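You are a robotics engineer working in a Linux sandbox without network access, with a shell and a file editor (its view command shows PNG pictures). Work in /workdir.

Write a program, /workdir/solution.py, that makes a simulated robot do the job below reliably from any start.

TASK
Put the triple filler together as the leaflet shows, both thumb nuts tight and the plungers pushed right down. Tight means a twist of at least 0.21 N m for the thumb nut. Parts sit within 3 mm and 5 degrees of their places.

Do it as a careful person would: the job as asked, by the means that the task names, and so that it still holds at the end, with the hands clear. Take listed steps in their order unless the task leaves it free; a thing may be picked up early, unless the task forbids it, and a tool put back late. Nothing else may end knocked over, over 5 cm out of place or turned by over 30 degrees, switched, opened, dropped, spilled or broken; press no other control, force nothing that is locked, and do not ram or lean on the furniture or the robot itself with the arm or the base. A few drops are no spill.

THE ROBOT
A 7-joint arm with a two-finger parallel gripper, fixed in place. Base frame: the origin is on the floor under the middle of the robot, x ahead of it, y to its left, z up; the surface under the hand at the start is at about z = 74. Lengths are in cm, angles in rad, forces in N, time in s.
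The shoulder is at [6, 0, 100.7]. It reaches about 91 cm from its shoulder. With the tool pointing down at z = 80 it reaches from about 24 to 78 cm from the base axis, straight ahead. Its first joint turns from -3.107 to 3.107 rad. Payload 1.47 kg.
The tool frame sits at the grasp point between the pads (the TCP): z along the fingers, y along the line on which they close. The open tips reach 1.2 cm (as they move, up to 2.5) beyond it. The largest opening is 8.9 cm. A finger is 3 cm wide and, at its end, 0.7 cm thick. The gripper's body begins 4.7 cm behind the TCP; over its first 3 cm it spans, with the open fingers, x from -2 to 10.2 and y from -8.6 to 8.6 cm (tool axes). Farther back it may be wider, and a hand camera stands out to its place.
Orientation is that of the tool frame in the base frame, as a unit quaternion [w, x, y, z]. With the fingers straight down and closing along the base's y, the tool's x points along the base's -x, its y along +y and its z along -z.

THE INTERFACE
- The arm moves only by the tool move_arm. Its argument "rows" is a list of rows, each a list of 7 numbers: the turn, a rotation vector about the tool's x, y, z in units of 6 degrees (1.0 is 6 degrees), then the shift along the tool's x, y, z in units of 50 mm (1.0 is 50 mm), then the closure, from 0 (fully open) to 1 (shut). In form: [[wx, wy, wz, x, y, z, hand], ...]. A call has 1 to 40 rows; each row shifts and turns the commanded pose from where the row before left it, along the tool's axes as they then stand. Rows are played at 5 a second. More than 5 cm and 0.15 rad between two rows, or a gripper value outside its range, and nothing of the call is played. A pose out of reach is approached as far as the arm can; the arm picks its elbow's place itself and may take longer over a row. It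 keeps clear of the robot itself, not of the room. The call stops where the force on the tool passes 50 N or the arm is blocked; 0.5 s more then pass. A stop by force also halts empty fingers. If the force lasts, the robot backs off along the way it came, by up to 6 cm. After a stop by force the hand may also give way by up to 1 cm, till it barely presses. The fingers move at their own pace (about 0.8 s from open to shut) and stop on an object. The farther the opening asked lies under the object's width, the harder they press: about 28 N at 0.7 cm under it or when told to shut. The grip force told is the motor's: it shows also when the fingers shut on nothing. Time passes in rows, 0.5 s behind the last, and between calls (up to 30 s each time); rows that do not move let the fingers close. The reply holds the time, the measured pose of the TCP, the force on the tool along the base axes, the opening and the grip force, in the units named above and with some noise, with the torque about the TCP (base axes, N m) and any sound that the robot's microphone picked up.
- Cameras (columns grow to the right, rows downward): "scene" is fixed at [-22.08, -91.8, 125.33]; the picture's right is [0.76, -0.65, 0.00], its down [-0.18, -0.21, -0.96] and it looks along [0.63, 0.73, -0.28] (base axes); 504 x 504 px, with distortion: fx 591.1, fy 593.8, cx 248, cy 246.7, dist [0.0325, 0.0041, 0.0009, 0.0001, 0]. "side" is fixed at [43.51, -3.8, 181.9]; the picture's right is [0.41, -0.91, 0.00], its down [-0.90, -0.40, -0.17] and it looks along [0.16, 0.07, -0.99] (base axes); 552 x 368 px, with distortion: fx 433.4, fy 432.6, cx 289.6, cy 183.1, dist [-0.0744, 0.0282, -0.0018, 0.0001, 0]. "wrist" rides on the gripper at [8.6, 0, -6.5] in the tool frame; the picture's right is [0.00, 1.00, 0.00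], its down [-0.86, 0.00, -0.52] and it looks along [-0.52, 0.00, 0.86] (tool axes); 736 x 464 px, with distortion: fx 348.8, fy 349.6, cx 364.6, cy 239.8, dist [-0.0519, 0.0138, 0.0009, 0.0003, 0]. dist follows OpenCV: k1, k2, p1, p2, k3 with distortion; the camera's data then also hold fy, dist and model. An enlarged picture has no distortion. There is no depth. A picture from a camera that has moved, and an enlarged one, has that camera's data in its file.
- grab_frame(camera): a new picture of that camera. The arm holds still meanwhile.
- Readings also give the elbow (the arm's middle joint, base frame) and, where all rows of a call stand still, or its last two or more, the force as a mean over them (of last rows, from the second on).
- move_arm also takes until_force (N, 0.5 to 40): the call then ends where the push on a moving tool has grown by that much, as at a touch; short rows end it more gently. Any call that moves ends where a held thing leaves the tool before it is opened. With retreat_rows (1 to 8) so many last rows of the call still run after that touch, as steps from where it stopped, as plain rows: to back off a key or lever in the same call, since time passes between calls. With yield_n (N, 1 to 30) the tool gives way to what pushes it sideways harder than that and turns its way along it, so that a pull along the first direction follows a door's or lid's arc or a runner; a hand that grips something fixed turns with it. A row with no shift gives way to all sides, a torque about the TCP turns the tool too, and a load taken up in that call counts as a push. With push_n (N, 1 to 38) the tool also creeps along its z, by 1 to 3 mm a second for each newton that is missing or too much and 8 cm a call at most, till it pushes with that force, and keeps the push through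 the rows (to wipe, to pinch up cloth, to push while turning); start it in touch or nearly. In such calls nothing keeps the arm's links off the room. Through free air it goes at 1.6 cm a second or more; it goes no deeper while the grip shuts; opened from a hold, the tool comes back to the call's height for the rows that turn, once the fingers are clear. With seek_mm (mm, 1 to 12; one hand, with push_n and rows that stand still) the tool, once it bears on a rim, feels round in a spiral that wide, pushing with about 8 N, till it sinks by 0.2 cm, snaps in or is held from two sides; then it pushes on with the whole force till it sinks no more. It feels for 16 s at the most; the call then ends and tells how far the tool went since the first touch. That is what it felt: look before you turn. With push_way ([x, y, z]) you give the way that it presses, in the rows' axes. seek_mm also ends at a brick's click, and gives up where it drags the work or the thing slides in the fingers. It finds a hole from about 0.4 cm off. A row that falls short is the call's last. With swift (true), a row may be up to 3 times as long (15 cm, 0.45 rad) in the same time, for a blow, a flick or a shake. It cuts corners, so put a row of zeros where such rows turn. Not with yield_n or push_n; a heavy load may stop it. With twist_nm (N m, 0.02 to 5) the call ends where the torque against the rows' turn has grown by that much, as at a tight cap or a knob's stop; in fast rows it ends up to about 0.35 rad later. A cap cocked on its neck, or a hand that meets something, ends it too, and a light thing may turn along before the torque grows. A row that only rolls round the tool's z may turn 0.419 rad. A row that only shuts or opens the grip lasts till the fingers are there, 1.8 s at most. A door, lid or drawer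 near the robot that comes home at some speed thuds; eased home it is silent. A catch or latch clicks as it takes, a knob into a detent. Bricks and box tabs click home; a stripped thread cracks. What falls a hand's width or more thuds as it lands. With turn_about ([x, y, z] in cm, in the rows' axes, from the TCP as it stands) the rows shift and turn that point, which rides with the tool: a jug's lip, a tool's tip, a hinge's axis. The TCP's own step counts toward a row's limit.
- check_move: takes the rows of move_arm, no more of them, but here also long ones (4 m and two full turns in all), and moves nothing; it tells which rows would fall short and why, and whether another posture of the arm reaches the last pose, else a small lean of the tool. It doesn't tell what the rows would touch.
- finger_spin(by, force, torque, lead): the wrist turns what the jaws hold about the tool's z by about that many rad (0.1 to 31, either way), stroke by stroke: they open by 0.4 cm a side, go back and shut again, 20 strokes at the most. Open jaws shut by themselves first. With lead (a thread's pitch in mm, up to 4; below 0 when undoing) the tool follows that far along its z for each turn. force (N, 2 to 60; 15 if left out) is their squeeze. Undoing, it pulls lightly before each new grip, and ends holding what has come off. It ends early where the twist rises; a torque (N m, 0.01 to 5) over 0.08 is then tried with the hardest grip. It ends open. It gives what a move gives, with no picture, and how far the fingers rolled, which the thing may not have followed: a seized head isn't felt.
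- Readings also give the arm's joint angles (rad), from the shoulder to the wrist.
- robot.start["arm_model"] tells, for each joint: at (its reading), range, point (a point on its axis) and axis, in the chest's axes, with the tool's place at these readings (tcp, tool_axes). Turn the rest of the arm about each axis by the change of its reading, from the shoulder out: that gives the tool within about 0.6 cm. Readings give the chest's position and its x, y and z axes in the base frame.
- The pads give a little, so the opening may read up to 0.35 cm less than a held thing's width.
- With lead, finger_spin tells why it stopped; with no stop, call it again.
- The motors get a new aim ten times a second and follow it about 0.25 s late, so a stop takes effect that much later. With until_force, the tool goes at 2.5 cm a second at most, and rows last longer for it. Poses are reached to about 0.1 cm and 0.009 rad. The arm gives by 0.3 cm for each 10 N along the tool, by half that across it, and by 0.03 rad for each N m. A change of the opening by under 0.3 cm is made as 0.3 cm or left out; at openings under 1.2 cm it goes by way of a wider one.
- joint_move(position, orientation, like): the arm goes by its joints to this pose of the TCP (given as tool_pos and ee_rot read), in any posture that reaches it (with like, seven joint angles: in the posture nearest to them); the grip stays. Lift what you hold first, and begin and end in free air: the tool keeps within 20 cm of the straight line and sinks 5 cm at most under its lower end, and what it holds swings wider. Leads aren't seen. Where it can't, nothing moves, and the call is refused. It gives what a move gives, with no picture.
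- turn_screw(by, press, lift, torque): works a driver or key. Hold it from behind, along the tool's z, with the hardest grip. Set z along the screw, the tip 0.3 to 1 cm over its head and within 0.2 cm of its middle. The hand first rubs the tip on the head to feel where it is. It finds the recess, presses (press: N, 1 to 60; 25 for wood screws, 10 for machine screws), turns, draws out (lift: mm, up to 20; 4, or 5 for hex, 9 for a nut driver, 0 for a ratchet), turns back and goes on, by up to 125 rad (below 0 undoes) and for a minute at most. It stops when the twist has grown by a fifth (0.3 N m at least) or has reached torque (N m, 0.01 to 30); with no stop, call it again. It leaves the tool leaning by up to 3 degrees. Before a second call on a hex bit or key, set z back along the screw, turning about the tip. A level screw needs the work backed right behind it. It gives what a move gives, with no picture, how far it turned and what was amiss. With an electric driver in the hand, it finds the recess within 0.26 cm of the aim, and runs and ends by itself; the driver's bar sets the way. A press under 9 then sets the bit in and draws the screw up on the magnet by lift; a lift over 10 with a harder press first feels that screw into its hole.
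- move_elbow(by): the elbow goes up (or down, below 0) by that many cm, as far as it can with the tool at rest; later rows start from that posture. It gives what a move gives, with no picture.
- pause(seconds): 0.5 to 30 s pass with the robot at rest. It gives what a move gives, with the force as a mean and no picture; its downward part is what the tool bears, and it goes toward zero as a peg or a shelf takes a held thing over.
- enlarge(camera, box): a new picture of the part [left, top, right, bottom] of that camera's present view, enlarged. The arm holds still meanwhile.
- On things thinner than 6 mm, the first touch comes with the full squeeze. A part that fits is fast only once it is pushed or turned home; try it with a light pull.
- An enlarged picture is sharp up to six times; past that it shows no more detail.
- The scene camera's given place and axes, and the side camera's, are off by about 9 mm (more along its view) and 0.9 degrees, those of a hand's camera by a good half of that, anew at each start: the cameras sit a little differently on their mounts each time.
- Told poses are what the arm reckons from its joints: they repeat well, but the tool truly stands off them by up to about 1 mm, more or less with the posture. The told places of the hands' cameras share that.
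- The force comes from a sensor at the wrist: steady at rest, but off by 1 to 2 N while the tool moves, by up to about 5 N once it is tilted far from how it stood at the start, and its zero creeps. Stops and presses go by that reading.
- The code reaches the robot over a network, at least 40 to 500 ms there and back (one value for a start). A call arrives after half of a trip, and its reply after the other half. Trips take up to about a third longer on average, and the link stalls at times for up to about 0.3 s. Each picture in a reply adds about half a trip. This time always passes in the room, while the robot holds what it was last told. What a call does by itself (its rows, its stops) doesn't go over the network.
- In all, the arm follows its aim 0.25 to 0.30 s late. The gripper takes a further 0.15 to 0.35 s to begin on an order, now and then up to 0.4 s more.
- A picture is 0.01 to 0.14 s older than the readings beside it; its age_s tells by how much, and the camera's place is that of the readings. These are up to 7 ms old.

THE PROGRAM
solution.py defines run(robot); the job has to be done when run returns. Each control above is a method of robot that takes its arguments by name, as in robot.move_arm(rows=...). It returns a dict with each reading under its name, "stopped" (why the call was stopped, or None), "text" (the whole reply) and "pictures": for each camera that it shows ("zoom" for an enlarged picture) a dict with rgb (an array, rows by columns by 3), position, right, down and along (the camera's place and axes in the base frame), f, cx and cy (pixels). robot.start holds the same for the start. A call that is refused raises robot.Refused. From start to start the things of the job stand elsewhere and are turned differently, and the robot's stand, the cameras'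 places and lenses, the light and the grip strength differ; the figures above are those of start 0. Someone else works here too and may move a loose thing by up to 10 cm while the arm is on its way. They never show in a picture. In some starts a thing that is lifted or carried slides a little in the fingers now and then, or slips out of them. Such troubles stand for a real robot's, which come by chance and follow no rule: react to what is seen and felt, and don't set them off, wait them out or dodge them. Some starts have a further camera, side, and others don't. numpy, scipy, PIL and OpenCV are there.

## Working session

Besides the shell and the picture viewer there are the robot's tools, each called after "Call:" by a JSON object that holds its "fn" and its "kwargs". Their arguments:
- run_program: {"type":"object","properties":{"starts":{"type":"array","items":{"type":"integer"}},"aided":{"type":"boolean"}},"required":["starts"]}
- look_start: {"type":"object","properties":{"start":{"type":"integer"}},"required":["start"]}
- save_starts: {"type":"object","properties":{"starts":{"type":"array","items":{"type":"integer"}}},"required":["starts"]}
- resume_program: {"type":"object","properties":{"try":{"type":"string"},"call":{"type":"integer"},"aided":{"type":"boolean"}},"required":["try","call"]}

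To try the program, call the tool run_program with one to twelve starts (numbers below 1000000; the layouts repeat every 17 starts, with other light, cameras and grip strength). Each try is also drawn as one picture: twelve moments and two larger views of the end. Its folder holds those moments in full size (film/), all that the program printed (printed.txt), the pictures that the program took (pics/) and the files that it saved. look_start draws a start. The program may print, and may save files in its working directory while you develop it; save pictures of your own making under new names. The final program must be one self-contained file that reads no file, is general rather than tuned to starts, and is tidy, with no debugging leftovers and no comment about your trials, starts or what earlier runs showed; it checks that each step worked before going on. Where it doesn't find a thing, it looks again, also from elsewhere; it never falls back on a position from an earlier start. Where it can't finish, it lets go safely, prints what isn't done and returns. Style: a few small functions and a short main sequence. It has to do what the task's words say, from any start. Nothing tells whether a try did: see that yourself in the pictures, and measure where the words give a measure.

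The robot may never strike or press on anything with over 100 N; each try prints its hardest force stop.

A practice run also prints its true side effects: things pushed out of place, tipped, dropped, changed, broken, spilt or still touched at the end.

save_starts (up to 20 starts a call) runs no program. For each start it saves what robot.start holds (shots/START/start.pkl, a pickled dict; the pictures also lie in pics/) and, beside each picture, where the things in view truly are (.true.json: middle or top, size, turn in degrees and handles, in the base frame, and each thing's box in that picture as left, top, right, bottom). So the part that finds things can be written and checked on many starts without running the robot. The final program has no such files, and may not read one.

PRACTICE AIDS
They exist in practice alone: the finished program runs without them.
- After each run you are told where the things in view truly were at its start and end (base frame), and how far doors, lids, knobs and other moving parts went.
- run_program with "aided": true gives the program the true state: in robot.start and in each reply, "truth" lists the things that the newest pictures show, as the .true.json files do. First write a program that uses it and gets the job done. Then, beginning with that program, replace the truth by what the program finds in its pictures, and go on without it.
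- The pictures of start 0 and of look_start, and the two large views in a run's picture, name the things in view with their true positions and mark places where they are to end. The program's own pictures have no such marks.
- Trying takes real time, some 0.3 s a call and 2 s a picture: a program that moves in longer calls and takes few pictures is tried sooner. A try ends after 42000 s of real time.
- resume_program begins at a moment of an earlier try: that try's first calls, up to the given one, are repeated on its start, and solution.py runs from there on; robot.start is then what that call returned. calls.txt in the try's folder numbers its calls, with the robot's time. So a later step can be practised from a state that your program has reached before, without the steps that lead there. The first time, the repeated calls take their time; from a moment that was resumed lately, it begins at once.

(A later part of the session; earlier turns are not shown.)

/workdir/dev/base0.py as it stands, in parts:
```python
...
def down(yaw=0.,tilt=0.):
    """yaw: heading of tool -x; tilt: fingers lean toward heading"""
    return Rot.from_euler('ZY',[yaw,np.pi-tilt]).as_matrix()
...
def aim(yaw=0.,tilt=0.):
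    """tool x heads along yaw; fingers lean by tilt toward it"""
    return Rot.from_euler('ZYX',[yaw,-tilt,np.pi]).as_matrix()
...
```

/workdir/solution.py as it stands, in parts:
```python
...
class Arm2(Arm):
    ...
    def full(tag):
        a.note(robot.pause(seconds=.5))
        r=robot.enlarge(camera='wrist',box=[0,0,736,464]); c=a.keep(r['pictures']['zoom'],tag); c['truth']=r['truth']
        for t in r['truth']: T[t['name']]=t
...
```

View /workdir/pics/z.png

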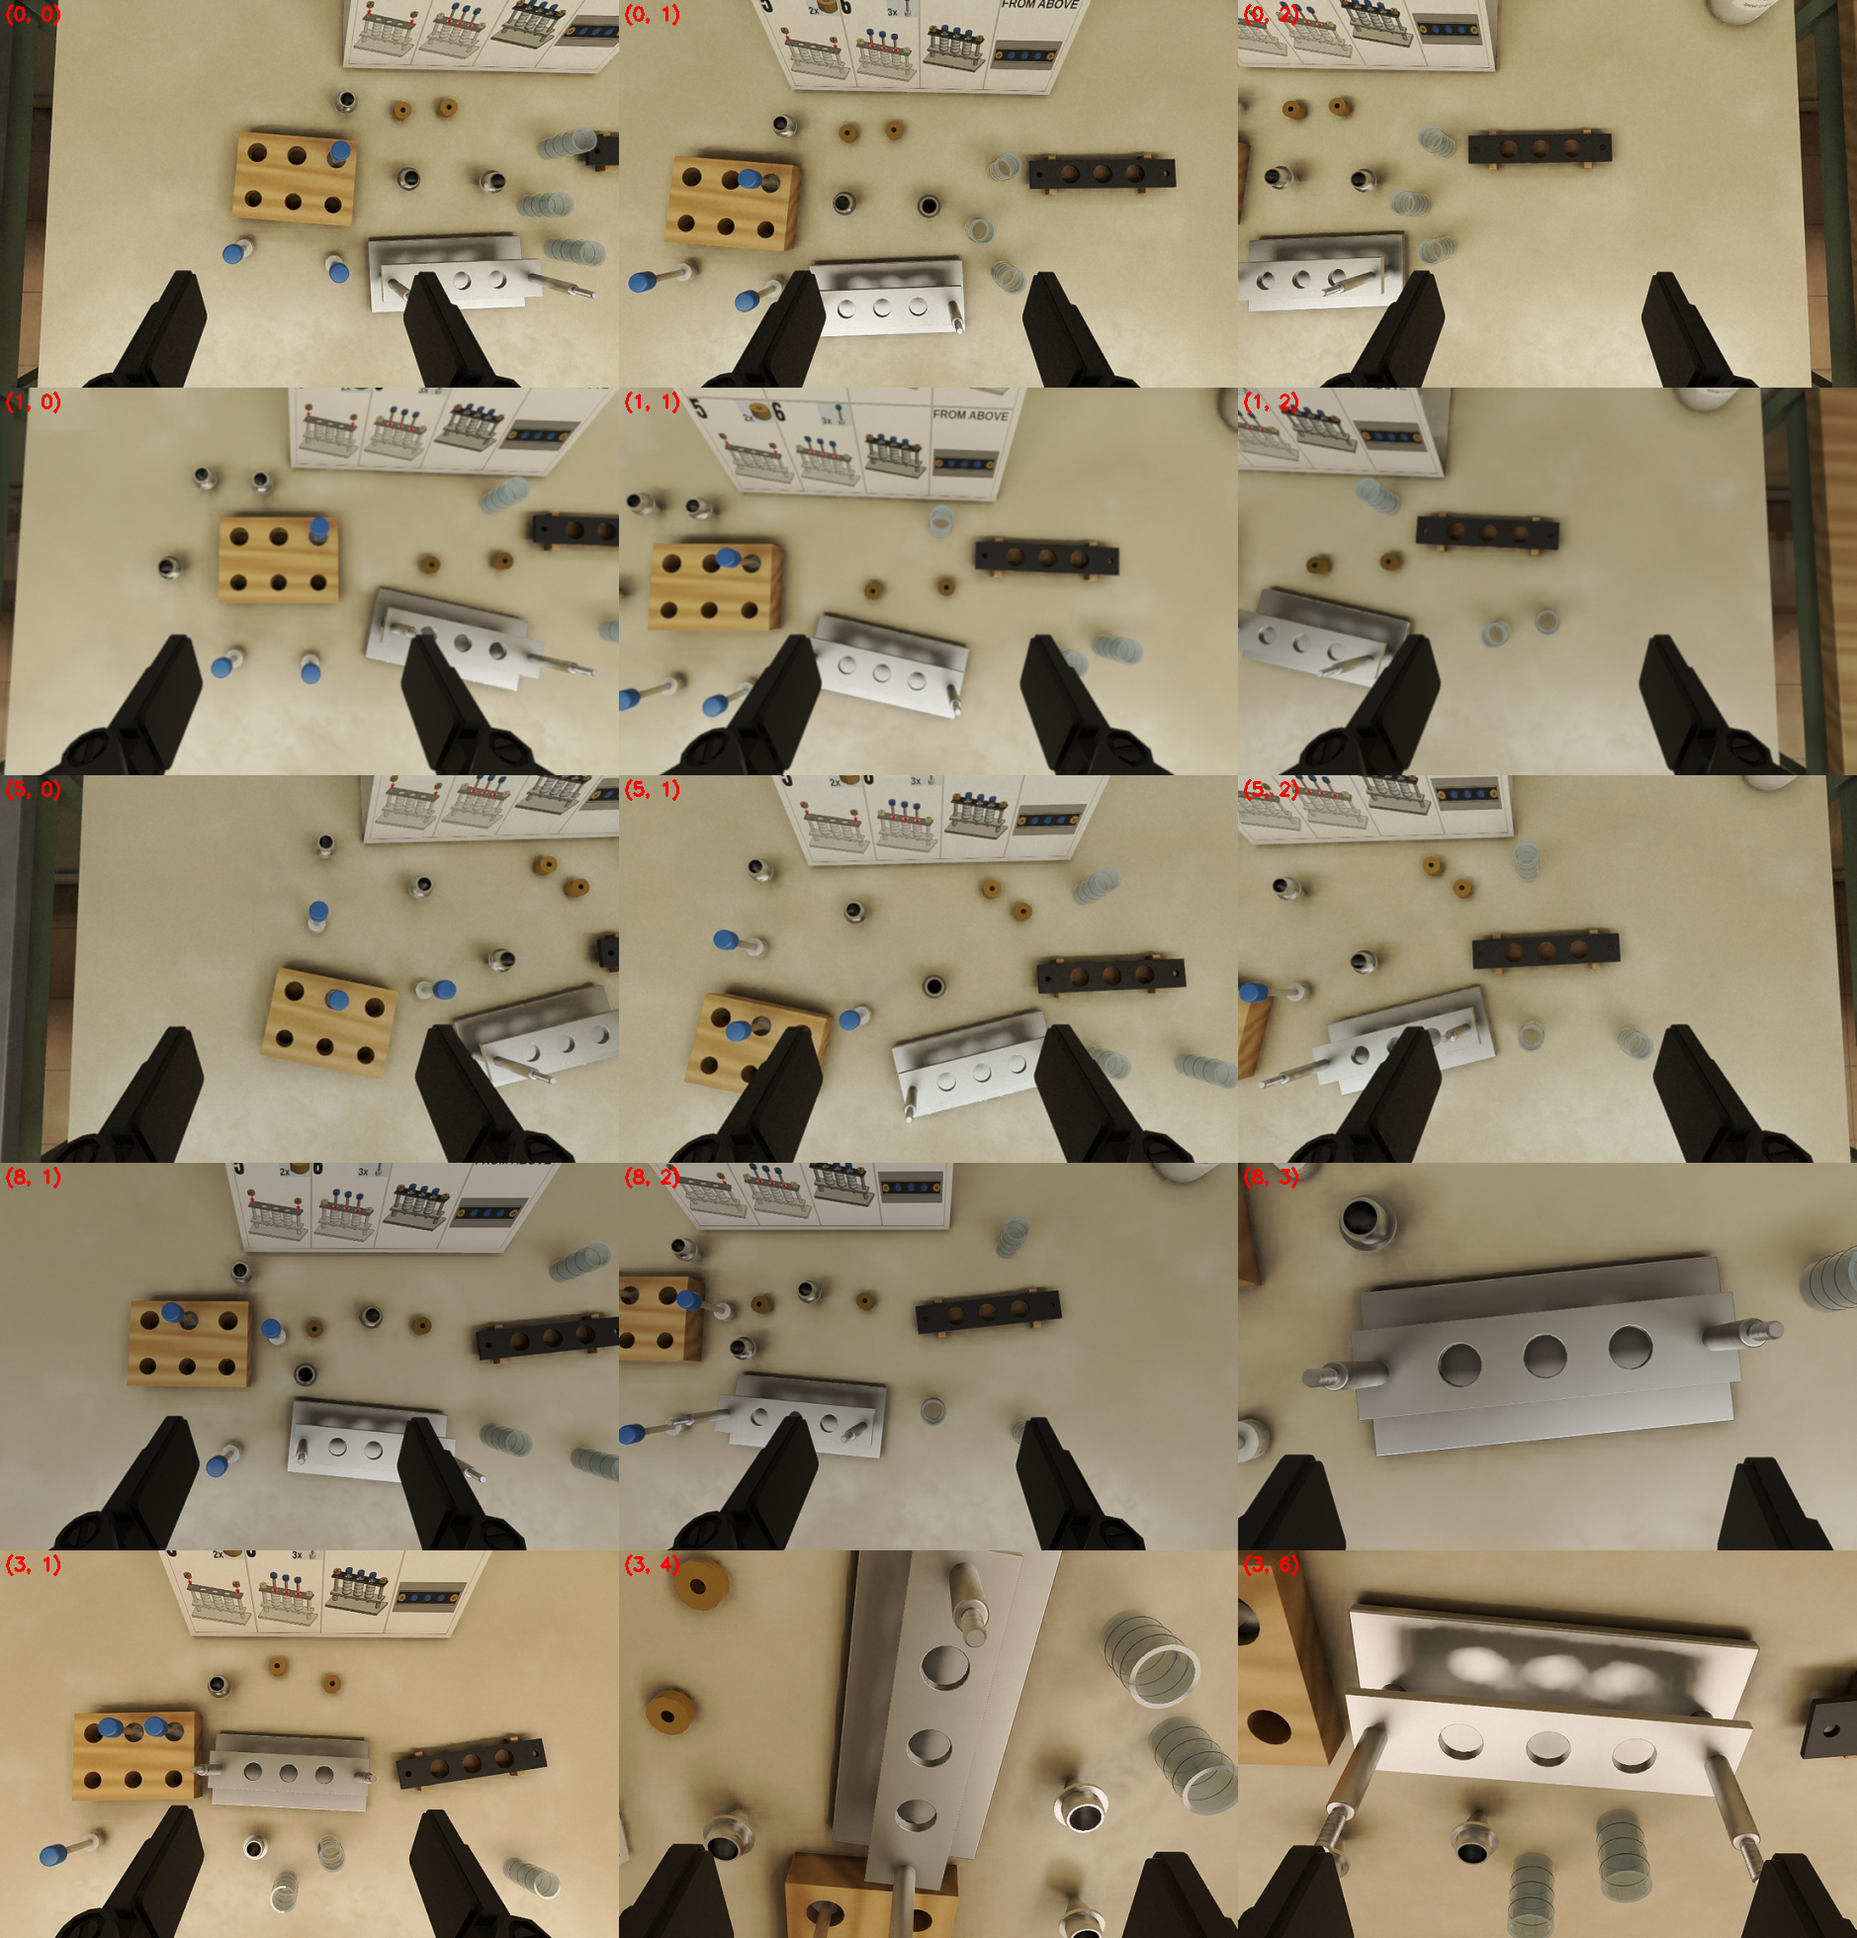

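```bash
mkdir -p /workdir/src && cd /workdir && cat > src/a_shapes.py <<'EOF'
"""Assembles the triple filler: nozzles, barrels, clamp plate, thumb nuts, plungers.

Things are found by matching the outlines of their shapes to pictures of the wrist camera.
Lengths are in cm, angles in degrees (joints in rad), and poses are 4 x 4 matrices.
"""
from dataclasses import dataclass
from functools import cached_property
from itertools import product

import cv2
import numpy as np
from numpy.linalg import inv, norm
from scipy.ndimage import map_coordinates
from scipy.spatial.transform import Rotation

UP = np.array([0.0, 0.0, 1.0])
TABLE = 74.0


class Setback(Exception):
    """A step went wrong and may be tried again."""


# ---------------------------------------------------------------- poses

def pose_of(place=(0, 0, 0), turn=(0, 0, 0)):
    pose = np.eye(4)
    pose[:3, :3] = cv2.Rodrigues(np.radians(np.asarray(turn, float)))[0]
    pose[:3, 3] = place
    return pose


def shift(x=0.0, y=0.0, z=0.0):
    return pose_of(place=(x, y, z))


def turn(x=0.0, y=0.0, z=0.0):
    return pose_of(turn=(x, y, z))


def turn_of(pose):
    return Rotation.from_matrix(pose[:3, :3]).as_rotvec(degrees=True)


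def apply(pose, points):
    return np.asarray(points) @ pose[:3, :3].T + pose[:3, 3]


def unit(vectors):
    return vectors / (norm(vectors, axis=-1, keepdims=True) + 1e-9)


def angle(a, b):
    return np.degrees(np.arccos(np.clip(a @ b, -1, 1)))


def wrap(degrees):
    return (degrees + 180) % 360 - 180


def spaced(start, end, gap):
    return np.linspace(start, end, int(np.ceil(norm(np.subtract(end, start)) / gap)) + 1)


# ---------------------------------------------------------------- shapes

def circle(radius, gap):
    """Outward and tangent directions round a level circle, about gap apart."""
    a = np.linspace(0, 2 * np.pi, max(10, int(2 * np.pi * radius / gap)), endpoint=False)
    return np.c_[np.cos(a), np.sin(a), 0 * a], np.c_[-np.sin(a), np.cos(a), 0 * a]


def straight(start, end, gap):
    """A straight edge. Edges are rows of point, tangent, and 1 for a thin dark line or else 0."""
    points = spaced(start, end, gap)
    points = (points[1:] + points[:-1]) / 2
    return np.c_[points, np.tile([*unit(np.subtract(end, start)), 0], (len(points), 1))]


class Round:
    """A turned piece; its profile of (radius, height) runs anticlockwise round the material."""

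    def __init__(self, profile, x=0.0, rings=(), clear=False):
        self.profile, self.at = np.array(profile, float), np.array([x, 0, 0.0])
        self.rings, self.clear = rings, clear
        self.sides = list(zip(self.profile, np.roll(self.profile, -1, axis=0)))
        self.normals = unit(np.array([(b[1] - a[1], a[0] - b[0]) for a, b in self.sides]))
        section = cv2.fillPoly(np.zeros((800, 110), np.uint8), [np.int32(self.profile * 50 + (0, 5))], 1)
        self.section = cv2.erode(section, np.ones((5, 5))) > 0

    def hides(self, points):
        local = points - self.at
        column = np.minimum(np.hypot(local[..., 0], local[..., 1]) * 50, 109).astype(int)
        row = np.clip(local[..., 2] * 50 + 5, 0, 799).astype(int)
        return self.section[row, column] & (not self.clear)

    def surface(self, gap):
        return np.vstack([self.at + r * circle(r, gap)[0] + z * UP
                          for a, b in self.sides for r, z in spaced(a, b, gap)[1:]])

    def edges(self, eye, gap):
        eye = eye - self.at
        found = [*self.rims(eye, gap), *self.flanks(eye, gap)]
        for r, z in self.rings:
            outward, tangent = circle(r, gap)
            found.append(np.c_[r * outward + z * UP, tangent, np.ones(len(tangent))])
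        return np.vstack(found) + [*self.at, 0, 0, 0, 0]

    def rims(self, eye, gap):
        """Sharp outer corners all round, and blunt ones where they form the outline."""
        for (r, z), before, after in zip(self.profile, np.roll(self.normals, 1, axis=0), self.normals):
            if r > 0 and before[0] * after[1] > before[1] * after[0]:
                outward, tangent = circle(r, gap)
                sight = np.c_[outward @ eye - r, np.full(len(outward), eye[2] - z)]
                shows = ((sight @ before) * (sight @ after) < 0) | (before @ after < 0.5)
                yield np.c_[r * outward + z * UP, tangent, np.zeros(len(tangent))][shows]

    def flanks(self, eye, gap):
        """The lines along which the view grazes the sides."""
        for (a, b), normal in zip(self.sides, self.normals):
            if normal[0] > 0.5 and b[1] - a[1] > 0.25:
                cosine = (a[0] - normal[1] / normal[0] * (eye[2] - a[1])) / (norm(eye[:2]) + 1e-6)
                for side in (-1, 1) if abs(cosine) < 1 else ():
                    bearing = np.arctan2(eye[1], eye[0]) + side * np.arccos(cosine)
                    outward = np.array([np.cos(bearing), np.sin(bearing), 0])
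                    seen_gap = gap * norm(eye) / norm(eye[:2])
                    yield straight(a[0] * outward + a[1] * UP, b[0] * outward + b[1] * UP, seen_gap)


class Block:
    """A box with upright holes of (x, y, radius)."""

    def __init__(self, length, width, bottom, top, holes=(), x=0.0):
        self.low = np.array([x - length / 2, -width / 2, bottom])
        self.high = np.array([x + length / 2, width / 2, top])
        self.holes = holes

    def undrilled(self, points):
        solid = np.ones(points.shape[:-1], bool)
        for x, y, radius in self.holes:
            solid &= np.hypot(points[..., 0] - x, points[..., 1] - y) > radius + 0.04
        return solid

    def hides(self, points):
        within = ((points > self.low + 0.04) & (points < self.high - 0.04)).all(axis=-1)
        within[within] = self.undrilled(points[within])
        return within

    def surface(self, gap):
        grid = np.array(list(product(*(spaced(a, b, gap) for a, b in zip(self.low, self.high)))))
        return grid[((grid == self.low) | (grid == self.high)).any(axis=1) & self.undrilled(grid)]

    def edges(self, eye, gap):
        corners = np.array(list(product(*zip(self.low, self.high))))
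        found = [straight(corners[i], corners[i | bit], gap) for i in range(8) for bit in (1, 2, 4) if not i & bit]
        for (x, y, radius), z in product(self.holes, (self.low[2], self.high[2])):
            outward, tangent = circle(radius, gap / 2)
            found.append(np.c_[radius * outward + (x, y, z), tangent, np.zeros(len(tangent))])
        return np.vstack(found)


@dataclass(eq=False)
class Kind:
    """A kind of thing. Its origin is the middle of its foot as it stands the right way up."""
    name: str
    pieces: list
    rests: tuple = (0,)         # leans at which it can lie on a level top
    grips: tuple = ()           # (height, width) where the pads may hold it, the best first
    reversible: bool = False    # both ends are alike
    max_lean: float = 0         # of the hand while it puts the part in

    @cached_property
    def is_round(self):
        return isinstance(self.pieces[0], Round)

    @cached_property
    def surface(self):
        return np.vstack([piece.surface(0.45) for piece in self.pieces])

    @cached_property
    def height(self):
        return self.surface[:, 2].max()

    @cached_property
    def radius(self):
        return norm(self.surface - self.height / 2 * UP, axis=1).max()

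    def hides(self, points, eye):
        """Which points (own frame) the material hides from the eye."""
        rays = unit(eye - points)
        nearest = ((self.height / 2 * UP - points) * rays).sum(axis=1, keepdims=True)
        steps = np.maximum(nearest - self.radius, 0.15) + np.arange(0, min(2 * self.radius, 22), 0.25)
        samples = points[:, None] + rays[:, None] * steps[..., None]
        return np.any([piece.hides(samples).any(axis=1) for piece in self.pieces], axis=0)

    def outline(self, eye, gap):
        """The edges that show from the eye, all in its own frame."""
        edges = np.vstack([piece.edges(eye, gap) for piece in self.pieces])
        return edges[~self.hides(edges[:, :3], eye)]


HOLES, POSTS = (-5.0, 0.0, 5.0), (-9.7, 9.7)
BASE_TOP, SHELF_TOP, STUD_TOP = 1.0, 5.4, 14.1
POST = [(0, 1), (.85, 1), (.85, 4.7), (.7, 4.7), (.7, 11.7), (.4, 11.7), (.4, 14.0), (.3, STUD_TOP), (0, STUD_TOP)]

STAND = Kind('stand', [Block(24, 11, 0, BASE_TOP), Block(22.4, 5.2, 4.6, SHELF_TOP, [(x, 0, 1.27) for x in HOLES]),
                       *(Round(POST, x) for x in POSTS)])
RACK = Kind('rack', [Block(18, 13, 0, 3.4, [(x, y, 1.36) for x in (-6, 0, 6) for y in (-3.5, 3.5)])])
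PLATE_REST = Kind('plate rest', [Block(14, 3, 0, .4), *(Block(1.2, 6, 0, 1.6, x=x) for x in (-7.5, 7.5))])
LEAFLET = Kind('leaflet', [Block(.2, 42, 0, 30)], rests=(28,))
NOZZLE = Kind('nozzle', [Round([(.29, 0), (.4, 0), (1.2, 2.2), (1.2, 2.6), (1.8, 2.6), (1.8, 2.9), (1.35, 2.9),
                                (1.35, 3.8), (1.18, 4.1), (1.03, 4.1), (1.03, 2.2)])],
              rests=(0, 62, 117, 180), grips=((2.75, 3.6),), max_lean=50)
BARREL = Kind('barrel', [Round([(1.4, 0), (1.8, 0), (1.8, 6), (1.4, 6)], clear=True,
                               rings=[(1.81, z) for z in (1.5, 3, 4.5)])],
              rests=(0, 90), grips=((3.6, 3.6),), reversible=True, max_lean=50)
PLATE = Kind('clamp plate', [Block(22.4, 4.4, 0, .6, [(x, 0, 1.45) for x in HOLES] + [(x, 0, .47) for x in POSTS])],
             grips=((0.1, 4.4), (1.15, 4.4)), reversible=True, max_lean=40)
NUT = Kind('thumb nut', [Round([(.43, 0), (1.37, 0), (1.37, 1.5), (.43, 1.5)])],
           rests=(0, 90), grips=((1.35, 2.75), (.75, 2.75)), reversible=True)
PLUNGER = Kind('plunger', [Round([(0, 0), (1.35, 0), (1.35, 1.4), (.5, 1.4), (.5, 7), (1.15, 7), (1.3, 7.15),
                                  (1.3, 8.2), (1.24, 8.34), (1.1, 8.4), (0, 8.4)])],
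               rests=(0, 90, 180), grips=((7.6, 2.6), (.7, 2.7)), max_lean=20)


@dataclass(eq=False)
class Thing:
    kind: Kind
    pose: np.ndarray

    @property
    def middle(self):
        return apply(self.pose, self.kind.height / 2 * UP)

    @property
    def surface(self):
        return apply(self.pose, self.kind.surface)

    @property
    def lean(self):
        return angle(self.pose[:3, 2], UP)


def resting(kind, x, y, z, heading=0.0, lean=0.0):
    """A thing that lies on a level top at height z, with its middle over x, y."""
    pose = turn(z=heading) @ turn(y=lean) @ shift(z=-kind.height / 2)
    return Thing(kind, shift(x, y, z - (kind.surface @ pose[2, :3]).min() - pose[2, 3]) @ pose)


EOF
cat > src/b_arm.py <<'EOF'
# ---------------------------------------------------------------- the arm

WIDEST = 8.9
SHOULDER = np.array([6.0, 0.0, 100.7])
LONGEST_STRETCH = 64.2          # from the shoulder to the wrist, a little under a straight arm's


def fingertip(width):
    """How far the tips reach beyond the TCP; they swing forward as they close."""
    return np.sqrt(5.5 ** 2 - (width / 2 - 0.9) ** 2) - 3.0


def hand_boxes(width):
    """The hand's half at y > 0 as (low, high) corners in tool axes; all but the fingers are padded."""
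    y, tip = width / 2, fingertip(width)
    return np.array([
        [(-1.6, y, tip - 4.4), (1.6, y + 0.7, tip)],                    # pad
        [(-0.8, y, tip - 4.4), (0.8, y + 1.4, tip - 1.1)],              # finger
        [(-1.6, y, -4.7), (1.6, y + 2.0, tip - 4.0)],                   # knuckle
        [(-0.9, y, -9.2), (0.9, min(y + 5.2, 8.9), tip - 5.0)],         # link
        [(-3.0, -5.6, -8.0), (3.0, 5.6, -4.4)],                         # palm
        [(-4.4, -5.6, -30.0), (4.4, 5.6, -8.0)],                        # body
        [(-6.0, -2.5, -12.8), (0.0, 2.5, -7.9)],                        # cable box
        [(0.0, -1.0, -13.6), (9.0, 1.0, -8.6)],                         # camera stalk
        [(6.8, -1.9, -10.8), (11.5, 1.9, -6.0)]])                       # camera


def hand_at(place, heading, lean=0.0):
    """The hand with its camera toward heading, and its fingers leaning that way from straight down."""
    return shift(*place) @ turn(z=heading) @ turn(y=-lean) @ turn(x=180)


def bearing(place):
    return np.degrees(np.arctan2(place[1] - SHOULDER[1], place[0] - SHOULDER[0]))


def to_terms(pose):
    """A tool pose as place, lean (a level rotation vector) and twist away from the outward direction."""
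    lean = unit(np.array([pose[1, 2], -pose[0, 2], 0])) * angle(pose[:3, 2], -UP)
    upright = pose_of(turn=-lean) @ pose
    heading = np.degrees(np.arctan2(upright[1, 0], upright[0, 0]))
    return np.array([*pose[:3, 3], *lean[:2], wrap(heading - bearing(pose[:3, 3]))])


def from_terms(terms):
    return pose_of(terms[:3], (*terms[3:5], 0)) @ hand_at((0, 0, 0), terms[5] + bearing(terms))


def between(start, end, step):
    """Poses after start up to end; the twist never passes the stop of the last joint."""
    a, b = to_terms(start), to_terms(end)
    swing = norm(b[3:5] - a[3:5]) + abs(b[5] - a[5]) + abs(bearing(b) - bearing(a))
    count = int(max(norm(b[:3] - a[:3]) / step, swing / 7)) + 1
    return [from_terms(terms) for terms in np.linspace(a, b, count + 1)[1:]]


def stretch(pose):
    """The distance from the shoulder to the wrist that a tool pose needs."""
    span = pose[:3, 3] - 24.7 * pose[:3, 2] - SHOULDER
    along = span @ pose[:3, 2]
    return np.hypot(along, norm(span - along * pose[:3, 2]) - 7.6)


def drawn_in(pose):
    """The pose, shifted toward the robot as far as is needed to reach it."""
    for _ in range(30):
        if stretch(pose) > LONGEST_STRETCH:
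            pose = shift(*unit((SHOULDER - pose[:3, 3])[:2])) @ pose
    return pose


class Arm:
    def __init__(self, robot):
        self.robot = robot
        self.model = {key: np.array(value, float) for key, value in robot.start['arm_model'].items()}
        self.chest = shift(*robot.start['chest position'])
        self.closure = 0.0
        self.read(robot.start)
        self.aim = self.pose        # the commanded pose, from which rows go on

    def read(self, reply):
        self.pose = shift(*reply['tool_pos'])
        self.pose[:3, :3] = Rotation.from_quat(np.roll(reply['ee_rot'], -1)).as_matrix()
        self.width, self.joints = reply['gripper_width'], np.array(reply['joint angles'])
        self.force = np.array(reply['contact_force'])
        return reply

    def linkage(self, joints):
        """The tool pose, and a point and the direction of each joint's axis."""
        chain, points, axes = self.chest, [], []
        for point, axis, by in zip(self.model['point'], self.model['axis'], joints - self.model['at']):
            points.append(apply(chain, point))
            axes.append(chain[:3, :3] @ axis)
            link = pose_of(turn=np.degrees(by) * axis)
            link[:3, 3] = point - link[:3, :3] @ point
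            chain = chain @ link
        tool = shift(*self.model['tcp'])
        tool[:3, :3] = self.model['tool_axes'].T
        return chain @ tool, np.array(points), np.array(axes)

    def posture(self, pose):
        """Joint angles for a tool pose with the elbow up, or None."""
        terms = to_terms(pose)
        joints = np.array([np.radians(bearing(terms)), 0.4, 0, 1.7, 0, 0.9, -np.radians(terms[5])])
        for _ in range(40):
            tool, points, axes = self.linkage(joints)
            error = np.r_[(pose - tool)[:3, 3] / 30, np.radians(turn_of(pose @ inv(tool)))]
            if norm(error) < 0.005:
                return joints
            jacobian = np.c_[np.cross(axes, tool[:3, 3] - points) / 30, axes].T * [1, 1, 0.3, 1, 1, 1, 1]
            step = jacobian.T @ np.linalg.solve(jacobian @ jacobian.T + 0.002 * np.eye(6), error)
            joints = joints + step * [1, 1, 0.3, 1, 1, 1, 1] / max(1, 2 * norm(step))
            joints = np.clip(joints, self.model['range'][:, 0] + 0.15, self.model['range'][:, 1] - 0.15)
        return None

    def forearm(self, joints):
        """Points along the forearm from the wrist back."""
        _, points, axes = self.linkage(joints)
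        return points[4] - np.outer([0, 7, 14], axes[4])

    def play(self, poses, **limits):
        """Runs through the poses and tells whether a touch stopped it."""
        for first in range(0, len(poses), 40):
            part = poses[first:first + 40]
            steps = [inv(a) @ b for a, b in zip([self.aim, *part], part)]
            rows = [np.r_[turn_of(step) / 6, step[:3, 3] / 5, self.closure].tolist() for step in steps]
            stopped = self.read(self.robot.move_arm(rows=rows, **limits))['stopped']
            self.settle(part[-1])
            if stopped and 'as was asked' not in stopped:
                raise Setback(stopped)
            if stopped:
                return True
        return False

    def settle(self, wanted):
        """Reckons the commanded pose anew from where the tool was sent and where it is."""
        miss = inv(wanted) @ self.pose
        share = 1.0 if norm(miss[:3, 3]) > 0.25 or norm(turn_of(miss)) > 1 else 0.4
        self.aim = wanted @ pose_of(share * miss[:3, 3], share * turn_of(miss))

    def go(self, *poses, step=3.0, within=0.25):
        """Moves through free air by way of the poses, and makes up for a miss at the last."""
        self.play([pose for a, b in zip([self.aim, *poses], poses) for pose in between(a, b, step)])
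        for _ in range(3):
            if norm((self.pose - poses[-1])[:3, 3]) > within:
                self.play(between(self.aim, poses[-1], 1.0))
        if norm((self.pose - poses[-1])[:3, 3]) > 0.4:
            raise Setback('the arm fell short of a pose')

    def lower(self, by, force, step=0.5):
        """Goes straight down till it meets the force, and tells how far it stayed short."""
        end = self.pose[2, 3] - by
        self.play(between(self.aim, shift(z=end - self.aim[2, 3]) @ self.aim, step), until_force=force)
        return self.pose[2, 3] - end

    def lift(self, by, step=1.0):
        self.play(between(self.aim, shift(z=by) @ self.aim, step))

    def press(self, force, **options):
        """Pushes straight down with a force."""
        way = (-UP @ self.pose[:3, :3]).tolist()
        self.play([self.aim] * 6, push_n=force, push_way=way, **options)

    def jump(self, pose):
        """Goes to a pose high over the table by the joints, which also brings the elbow back up."""
        joints = self.posture(pose)
        if joints is None:
            raise Setback('a place to look from is out of reach')
        orientation = np.roll(Rotation.from_matrix(pose[:3, :3]).as_quat(), 1)
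        self.read(self.robot.joint_move(position=pose[:3, 3].tolist(), orientation=orientation.tolist(),
                                        like=joints.tolist()))
        self.settle(pose)

    def jaws(self, width):
        self.closure = float(np.clip(1 - width / WIDEST, 0, 1))
        self.read(self.robot.move_arm(rows=[[0.0] * 6 + [self.closure]]))


EOF
cat > src/d_plan.py <<'EOF'
# ---------------------------------------------------------------- planning

PLAY = 1.5                      # the jaws open by this much more than a part's width
HOVER = 1.5                     # a part or the fingertips wait this far over what they go down on


def clearance(pose, width, obstacles, held=None):
    """The least gap (3 cm at most) that the hand, and a thing in its frame, leave to the obstacle points."""
    local = apply(inv(pose), obstacles[obstacles[:, 2] > pose[2, 3] - (16 if held else 9)])
    local = local[(abs(local[:, 0]) < 15) & (abs(local[:, 1]) < 12)]
    boxes = [(np.c_[local[:, 0], abs(local[:, 1]), local[:, 2]][local[:, 2] < high[2] + 3], low, high)
             for low, high in hand_boxes(width)]
    if held:
        boxes.append((apply(inv(held.pose), local), held.kind.surface.min(axis=0), held.kind.surface.max(axis=0)))
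    return min(norm(points - np.clip(points, low, high), axis=1).min(initial=3.0) for points, low, high in boxes)


def headroom(pose, width):
    """The height of the hand's lowest point over the table."""
    slope = np.array([pose[2, 0], -abs(pose[2, 1]), pose[2, 2]])
    return (hand_boxes(width) * slope).min(axis=1).sum(axis=1).min() + pose[2, 3] - TABLE


def awkwardness(pose):
    terms = to_terms(pose)
    return (norm(terms[3:5]) / 35) ** 2 + (terms[5] / 120) ** 2 + (terms[5] / 145) ** 8


def access(arm, pose, width, obstacles, rise):
    """The cost of working at a pose and going up and down over it; infinite where that can't be done."""
    column = [shift(z=z) @ pose for z in np.linspace(0, rise, 4)]
    if headroom(pose, width) < 0.12 or max(map(stretch, column)) > LONGEST_STRETCH:
        return np.inf
    near = obstacles[norm(obstacles[:, :2] - pose[:2, 3], axis=1) < 32]
    gap = min(clearance(column[0], width, near), *(clearance(step, width + PLAY, near) for step in column))
    joints = arm.posture(pose) if gap > 0.1 else None
    if joints is None:
        return np.inf
    for point in arm.forearm(joints):
        if point[2] < TABLE + 8 or norm(obstacles - point, axis=1).min() < 8:
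            return np.inf
    return awkwardness(pose) + 0.6 / gap + max(0, stretch(pose) - LONGEST_STRETCH + 1.5)


def cheapest(options, cost):
    """Of (lowest possible cost, option) pairs, the one with the least real cost: (cost, result)."""
    best = (np.inf, None)
    for bound, option in sorted(options, key=lambda pair: pair[0]):
        if bound > best[0] - 0.3:
            break
        best = min(best, cost(option), key=lambda pair: pair[0])
    return best


def route(start, goal, width, obstacles, held=None):
    """The corners of the lowest clear way up, across and down to the goal."""
    ends = [min(clearance(pose, width, obstacles, held), 1.0) * 0.7 for pose in (start, goal)]
    for height in np.arange(max(start[2, 3], goal[2, 3]), TABLE + 45, 2.0):
        corners = [start, *(drawn_in(shift(z=height - pose[2, 3]) @ pose) for pose in (start, goal)), goal]
        legs = ((corners[1], corners[2], 1.5), (corners[0], corners[1], ends[0]), (corners[2], corners[3], ends[1]))
        if all(clearance(pose, width, obstacles, held) >= gap and headroom(pose, width) >= gap
               and stretch(pose) < LONGEST_STRETCH + 0.3 for a, b, gap in legs for pose in between(a, b, 1.5)):
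            return corners[1:]
    raise Setback('no clear way for the hand')


@dataclass(eq=False)
class Grasp:
    tool: np.ndarray            # the tool's pose as it takes the part
    held: Thing                 # the part in the tool's frame
    width: float
    cost: float

    @property
    def lean(self):
        return angle(self.held.pose[:3, 2], -UP)


def grasps(part):
    """All the ways in which the pads can lie on two sides of the part, with the hand coming from above."""
    kind, axis = part.kind, part.pose[:3, 2]
    pose = part.pose
    if kind.is_round:
        heading = np.degrees(np.arctan2(axis[1], axis[0])) if 5 < part.lean < 175 else bearing(part.middle)
        side = unit(np.cross(turn(z=heading)[:3, 1], axis))
        pose = np.r_[np.c_[side, np.cross(axis, side), axis, pose[:3, 3]], [[0, 0, 0, 1]]]
    ends = [pose, pose @ shift(z=kind.height) @ turn(y=180)] if kind.reversible else [pose]
    for end, spin, lean in product(ends, range(0, 360, 15 if kind.is_round else 180), range(-170, 181, 10)):
        attitude = hand_at((0, 0, 0), spin, lean)
        if (end @ attitude)[2, 2] > -0.49 or abs((end @ attitude)[2, 1]) > 0.4 or (kind.reversible and end[2, 2] < -0.3):
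            continue
        off_middle = 0.7 * np.sign(lean) * (abs(lean) <= kind.max_lean + 20)
        for rank, (height, width) in enumerate(kind.grips):
            hold = shift(z=height) @ attitude @ shift(off_middle, 0, 1.0 - fingertip(width))
            yield Grasp(end @ hold, Thing(kind, inv(hold)), width, rank + 10 * (end @ hold)[2, 1] ** 2)


def rise_for(part, tool, width):
    """How far the hand must go up from a part till the fingertips are well over it."""
    return max(3.5, part.surface[:, 2].max() - TABLE - headroom(tool, width) + HOVER)


def plan_transfer(arm, part, obstacles, goals_for):
    """The best grasp of the part and the pose to bring it to, out of goals_for(grasp): (extra cost, pose) pairs."""
    known = {}

    def setting_down(grasp):
        key = np.round(grasp.held.pose[:3, 2:], 2).round(1).__add__(0.0).tobytes() if part.kind.is_round else grasp

        def cost(option):
            extra, goal = option
            tool = goal @ inv(grasp.held.pose)
            return extra + access(arm, tool, grasp.width, obstacles, 6.0), tool

        if key not in known:
            known[key] = cheapest([(extra + awkwardness(goal @ inv(grasp.held.pose)), (extra, goal))
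                                   for extra, goal in goals_for(grasp)], cost)
        return known[key]

    def total(grasp):
        putting, tool = setting_down(grasp)
        if tool is None:
            return np.inf, None
        taking = access(arm, grasp.tool, grasp.width, obstacles, rise_for(part, grasp.tool, grasp.width))
        return grasp.cost + taking + putting, (grasp, tool @ grasp.held.pose)

    usable = [grasp for grasp in grasps(part)
              if stretch(grasp.tool) < LONGEST_STRETCH and headroom(grasp.tool, grasp.width) > 0.12]
    return cheapest([(grasp.cost + awkwardness(grasp.tool), grasp) for grasp in usable], total)[1]


EOF
cat > dev/plantest.py <<'EOF'
import pickle,json,time,types
exec(''.join(open(f'src/{n}.py').read() for n in ('a_shapes','b_arm','d_plan')))
NAMES={'filler stand':STAND,'filler nozzle':NOZZLE,'filler barrel':BARREL,'filler plunger':PLUNGER,'clamp plate':PLATE,'thumb nut':NUT,'filler rack':RACK,'plate rest':PLATE_REST,'leaflet':LEAFLET}
def from_truth(t):
    k=NAMES[t['name']]; x,y,_=t['centre']
    if k is LEAFLET: return Thing(k,shift(x,y,74)@turn(z=t['yaw']+90)@shift(-9.55)@turn(y=28))
    return resting(k,x,y,t['foot_top_z'][0],t['yaw'],t['tilt'])
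if __name__=='__main__':
  for s in range(17):
    d=pickle.load(open(f'shots/{s}/start.pkl','rb')); T={}
    for c in d['pictures']:
        for t in json.load(open(f'shots/{s}/pics/000_{c}.true.json'))['things']:
            if t['name'] in NAMES: T[(t['name'],tuple(t['centre']))]=from_truth(t)
    T=list(T.values()); arm=Arm(types.SimpleNamespace(start=d)); stand=[t for t in T if t.kind is STAND][0]
    out=[]; t0=time.time()
    for kind,xs,z in ((NOZZLE,HOLES,2.8+1.4),(BARREL,HOLES,5.7),(PLATE,(0,),11.7),(NUT,POSTS,12.3),(PLUNGER,HOLES,6.9)):
        for x,part in zip(xs,sorted([t for t in T if t.kind is kind],key=lambda t:-norm(t.middle[:2]))):
            obst=np.vstack([t.surface for t in T if t is not part]); seat=stand.pose@shift(x,0,z)
            r=plan_transfer(arm,part,obst,lambda g:[(0,seat@turn(z=a)) for a in range(0,360,15 if kind.is_round else 180)] if g.lean<=kind.max_lean+1 else [])
            out.append(kind.name[-5:]+(':%d/%d>%d'%(round(r[0].lean),to_terms(r[0].tool)[5],to_terms(r[1]@inv(r[0].held.pose))[5]) if r else ':NONE'))
            part.pose=seat@shift(z=-1.4*(kind is NOZZLE))
    print(s,'%.0fs'%(time.time()-t0),' '.join(out),flush=True)
EOF
timeout 550 python3 dev/plantest.py
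```

```text
0 9s ozzle:10/0>48 ozzle:0/0>55 ozzle:0/30>-58 arrel:0/15>49 arrel:0/0>70 arrel:0/-15>-73 plate:10/-65>84 b nut:NONE b nut:NONE unger:0/0>49 unger:0/0>55 unger:0/30>-58
1 6s ozzle:40/0>35 ozzle:30/-15>-4 ozzle:20/0>-73 arrel:0/0>34 arrel:0/-15>55 arrel:0/0>60 plate:0/-75>70 b nut:0/0>0 b nut:0/-15>6 unger:0/0>34 unger:0/0>40 unger:0/0>45
2 9s ozzle:40/0>51 ozzle:0/15>56 ozzle:0/-15>-58 arrel:10/0>66 arrel:0/15>71 arrel:0/0>-73 plate:0/-76>86 b nut:0/-15>2 b nut:0/0>5 unger:10/0>-53 unger:0/30>56 unger:0/0>-58
3 9s ozzle:10/-14>49 ozzle:0/-15>55 ozzle:0/0>-59 arrel:0/0>50 arrel:0/15>70 arrel:0/0>-74 plate:0/-57>85 b nut:NONE b nut:0/0>4 unger:0/45>50 unger:0/15>55 unger:0/0>-59
4 6s ozzle:20/0>142 ozzle:0/0>23 ozzle:0/29>-5 arrel:0/0>7 arrel:0/0>-6 arrel:0/0>-5 plate:10/-69>-6 b nut:0/0>7 b nut:0/0>-5 unger:0/0>-7 unger:0/0>-6 unger:0/0>-5
5 7s ozzle:30/30>-61 ozzle:0/0>-36 ozzle:0/0>-42 arrel:20/0>-46 arrel:0/0>-51 arrel:0/-30>-57 plate:0/-61>-66 b nut:NONE b nut:0/0>-3 unger:0/0>-31 unger:0/0>-36 unger:0/0>-42
6 7s ozzle:30/0>87 ozzle:NONE ozzle:0/0>-52 arrel:0/0>57 arrel:0/0>-72 arrel:0/-30>-67 plate:0/-54>-87 b nut:0/30>-7 b nut:0/0>-3 unger:0/0>57 unger:0/0>-57 unger:0/-30>-52
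7 7s ozzle:10/14>20 ozzle:10/0>18 ozzle:0/-15>1 arrel:10/0>20 arrel:0/15>3 arrel:0/0>1 plate:0/-82>18 b nut:0/0>-6 b nut:0/15>0 unger:0/0>5 unger:0/0>3 unger:0/0>1
8 8s ozzle:10/0>-47 ozzle:0/0>-54 ozzle:0/0>-59 arrel:50/0>-48 arrel:0/0>-69 arrel:0/-15>-74 plate:20/-53>-83 b nut:0/0>1 b nut:0/-59>-5 unger:0/0>-48 unger:0/0>-54 unger:0/15>-59
9 8s ozzle:0/-15>-34 ozzle:0/0>-29 ozzle:0/0>-25 arrel:30/0>85 arrel:0/0>-44 arrel:0/0>-40 plate:20/-58>-59 b nut:0/15>5 b nut:0/30>-6 unger:10/29>-19 unger:0/0>-29 unger:0/0>-25
10 6s ozzle:30/0>-28 ozzle:30/15>13 ozzle:0/0>-5 arrel:20/0>-13 arrel:0/0>-16 arrel:0/0>-20 plate:0/-71>-31 b nut:0/0>3 b nut:0/0>5 unger:0/0>-13 unger:0/30>-1 unger:0/0>-20
11 9s ozzle:30/0>85 ozzle:10/75>45 ozzle:0/0>-55 arrel:0/0>55 arrel:0/0>-75 arrel:0/0>-70 plate:30/-75>-90 b nut:NONE b nut:0/0>-5 unger:0/0>55 unger:0/0>-60 unger:0/0>-55
12 9s ozzle:10/0>59 ozzle:0/0>-55 ozzle:0/30>-50 arrel:20/0>74 arrel:0/0>-70 arrel:0/0>-65 plate:10/-63>-84 b nut:0/0>-4 b nut:0/15>0 unger:0/0>60 unger:0/0>-55 unger:0/0>-50
13 6s ozzle:30/0>-10 ozzle:0/0>18 ozzle:0/0>1 arrel:0/0>4 arrel:0/-15>-11 arrel:0/0>-13 plate:20/-39>-11 b nut:0/0>5 b nut:0/-15>0 unger:0/45>4 unger:0/0>3 unger:0/30>1
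14 5s ozzle:30/0>39 ozzle:0/0>12 ozzle:0/0>17 arrel:50/0>9 arrel:10/0>42 arrel:0/0>32 plate:30/-63>42 b nut:0/0>6 b nut:0/-45>6 unger:0/15>24 unger:0/0>12 unger:0/0>17
15 6s ozzle:10/0>12 ozzle:0/0>-16 ozzle:0/0>0 arrel:10/0>-2 arrel:0/0>13 arrel:0/0>0 plate:20/-67>13 b nut:NONE b nut:0/45>1 unger:10/0>12 unger:0/0>-1 unger:0/0>0
16 8s ozzle:10/-29>66 ozzle:0/0>45 ozzle:0/-30>39 arrel:20/0>-82 arrel:0/0>60 arrel:0/0>54 plate:10/-61>74 b nut:0/0>-1 b nut:0/0>3 unger:10/0>36 unger:0/15>45 unger:0/0>39
```

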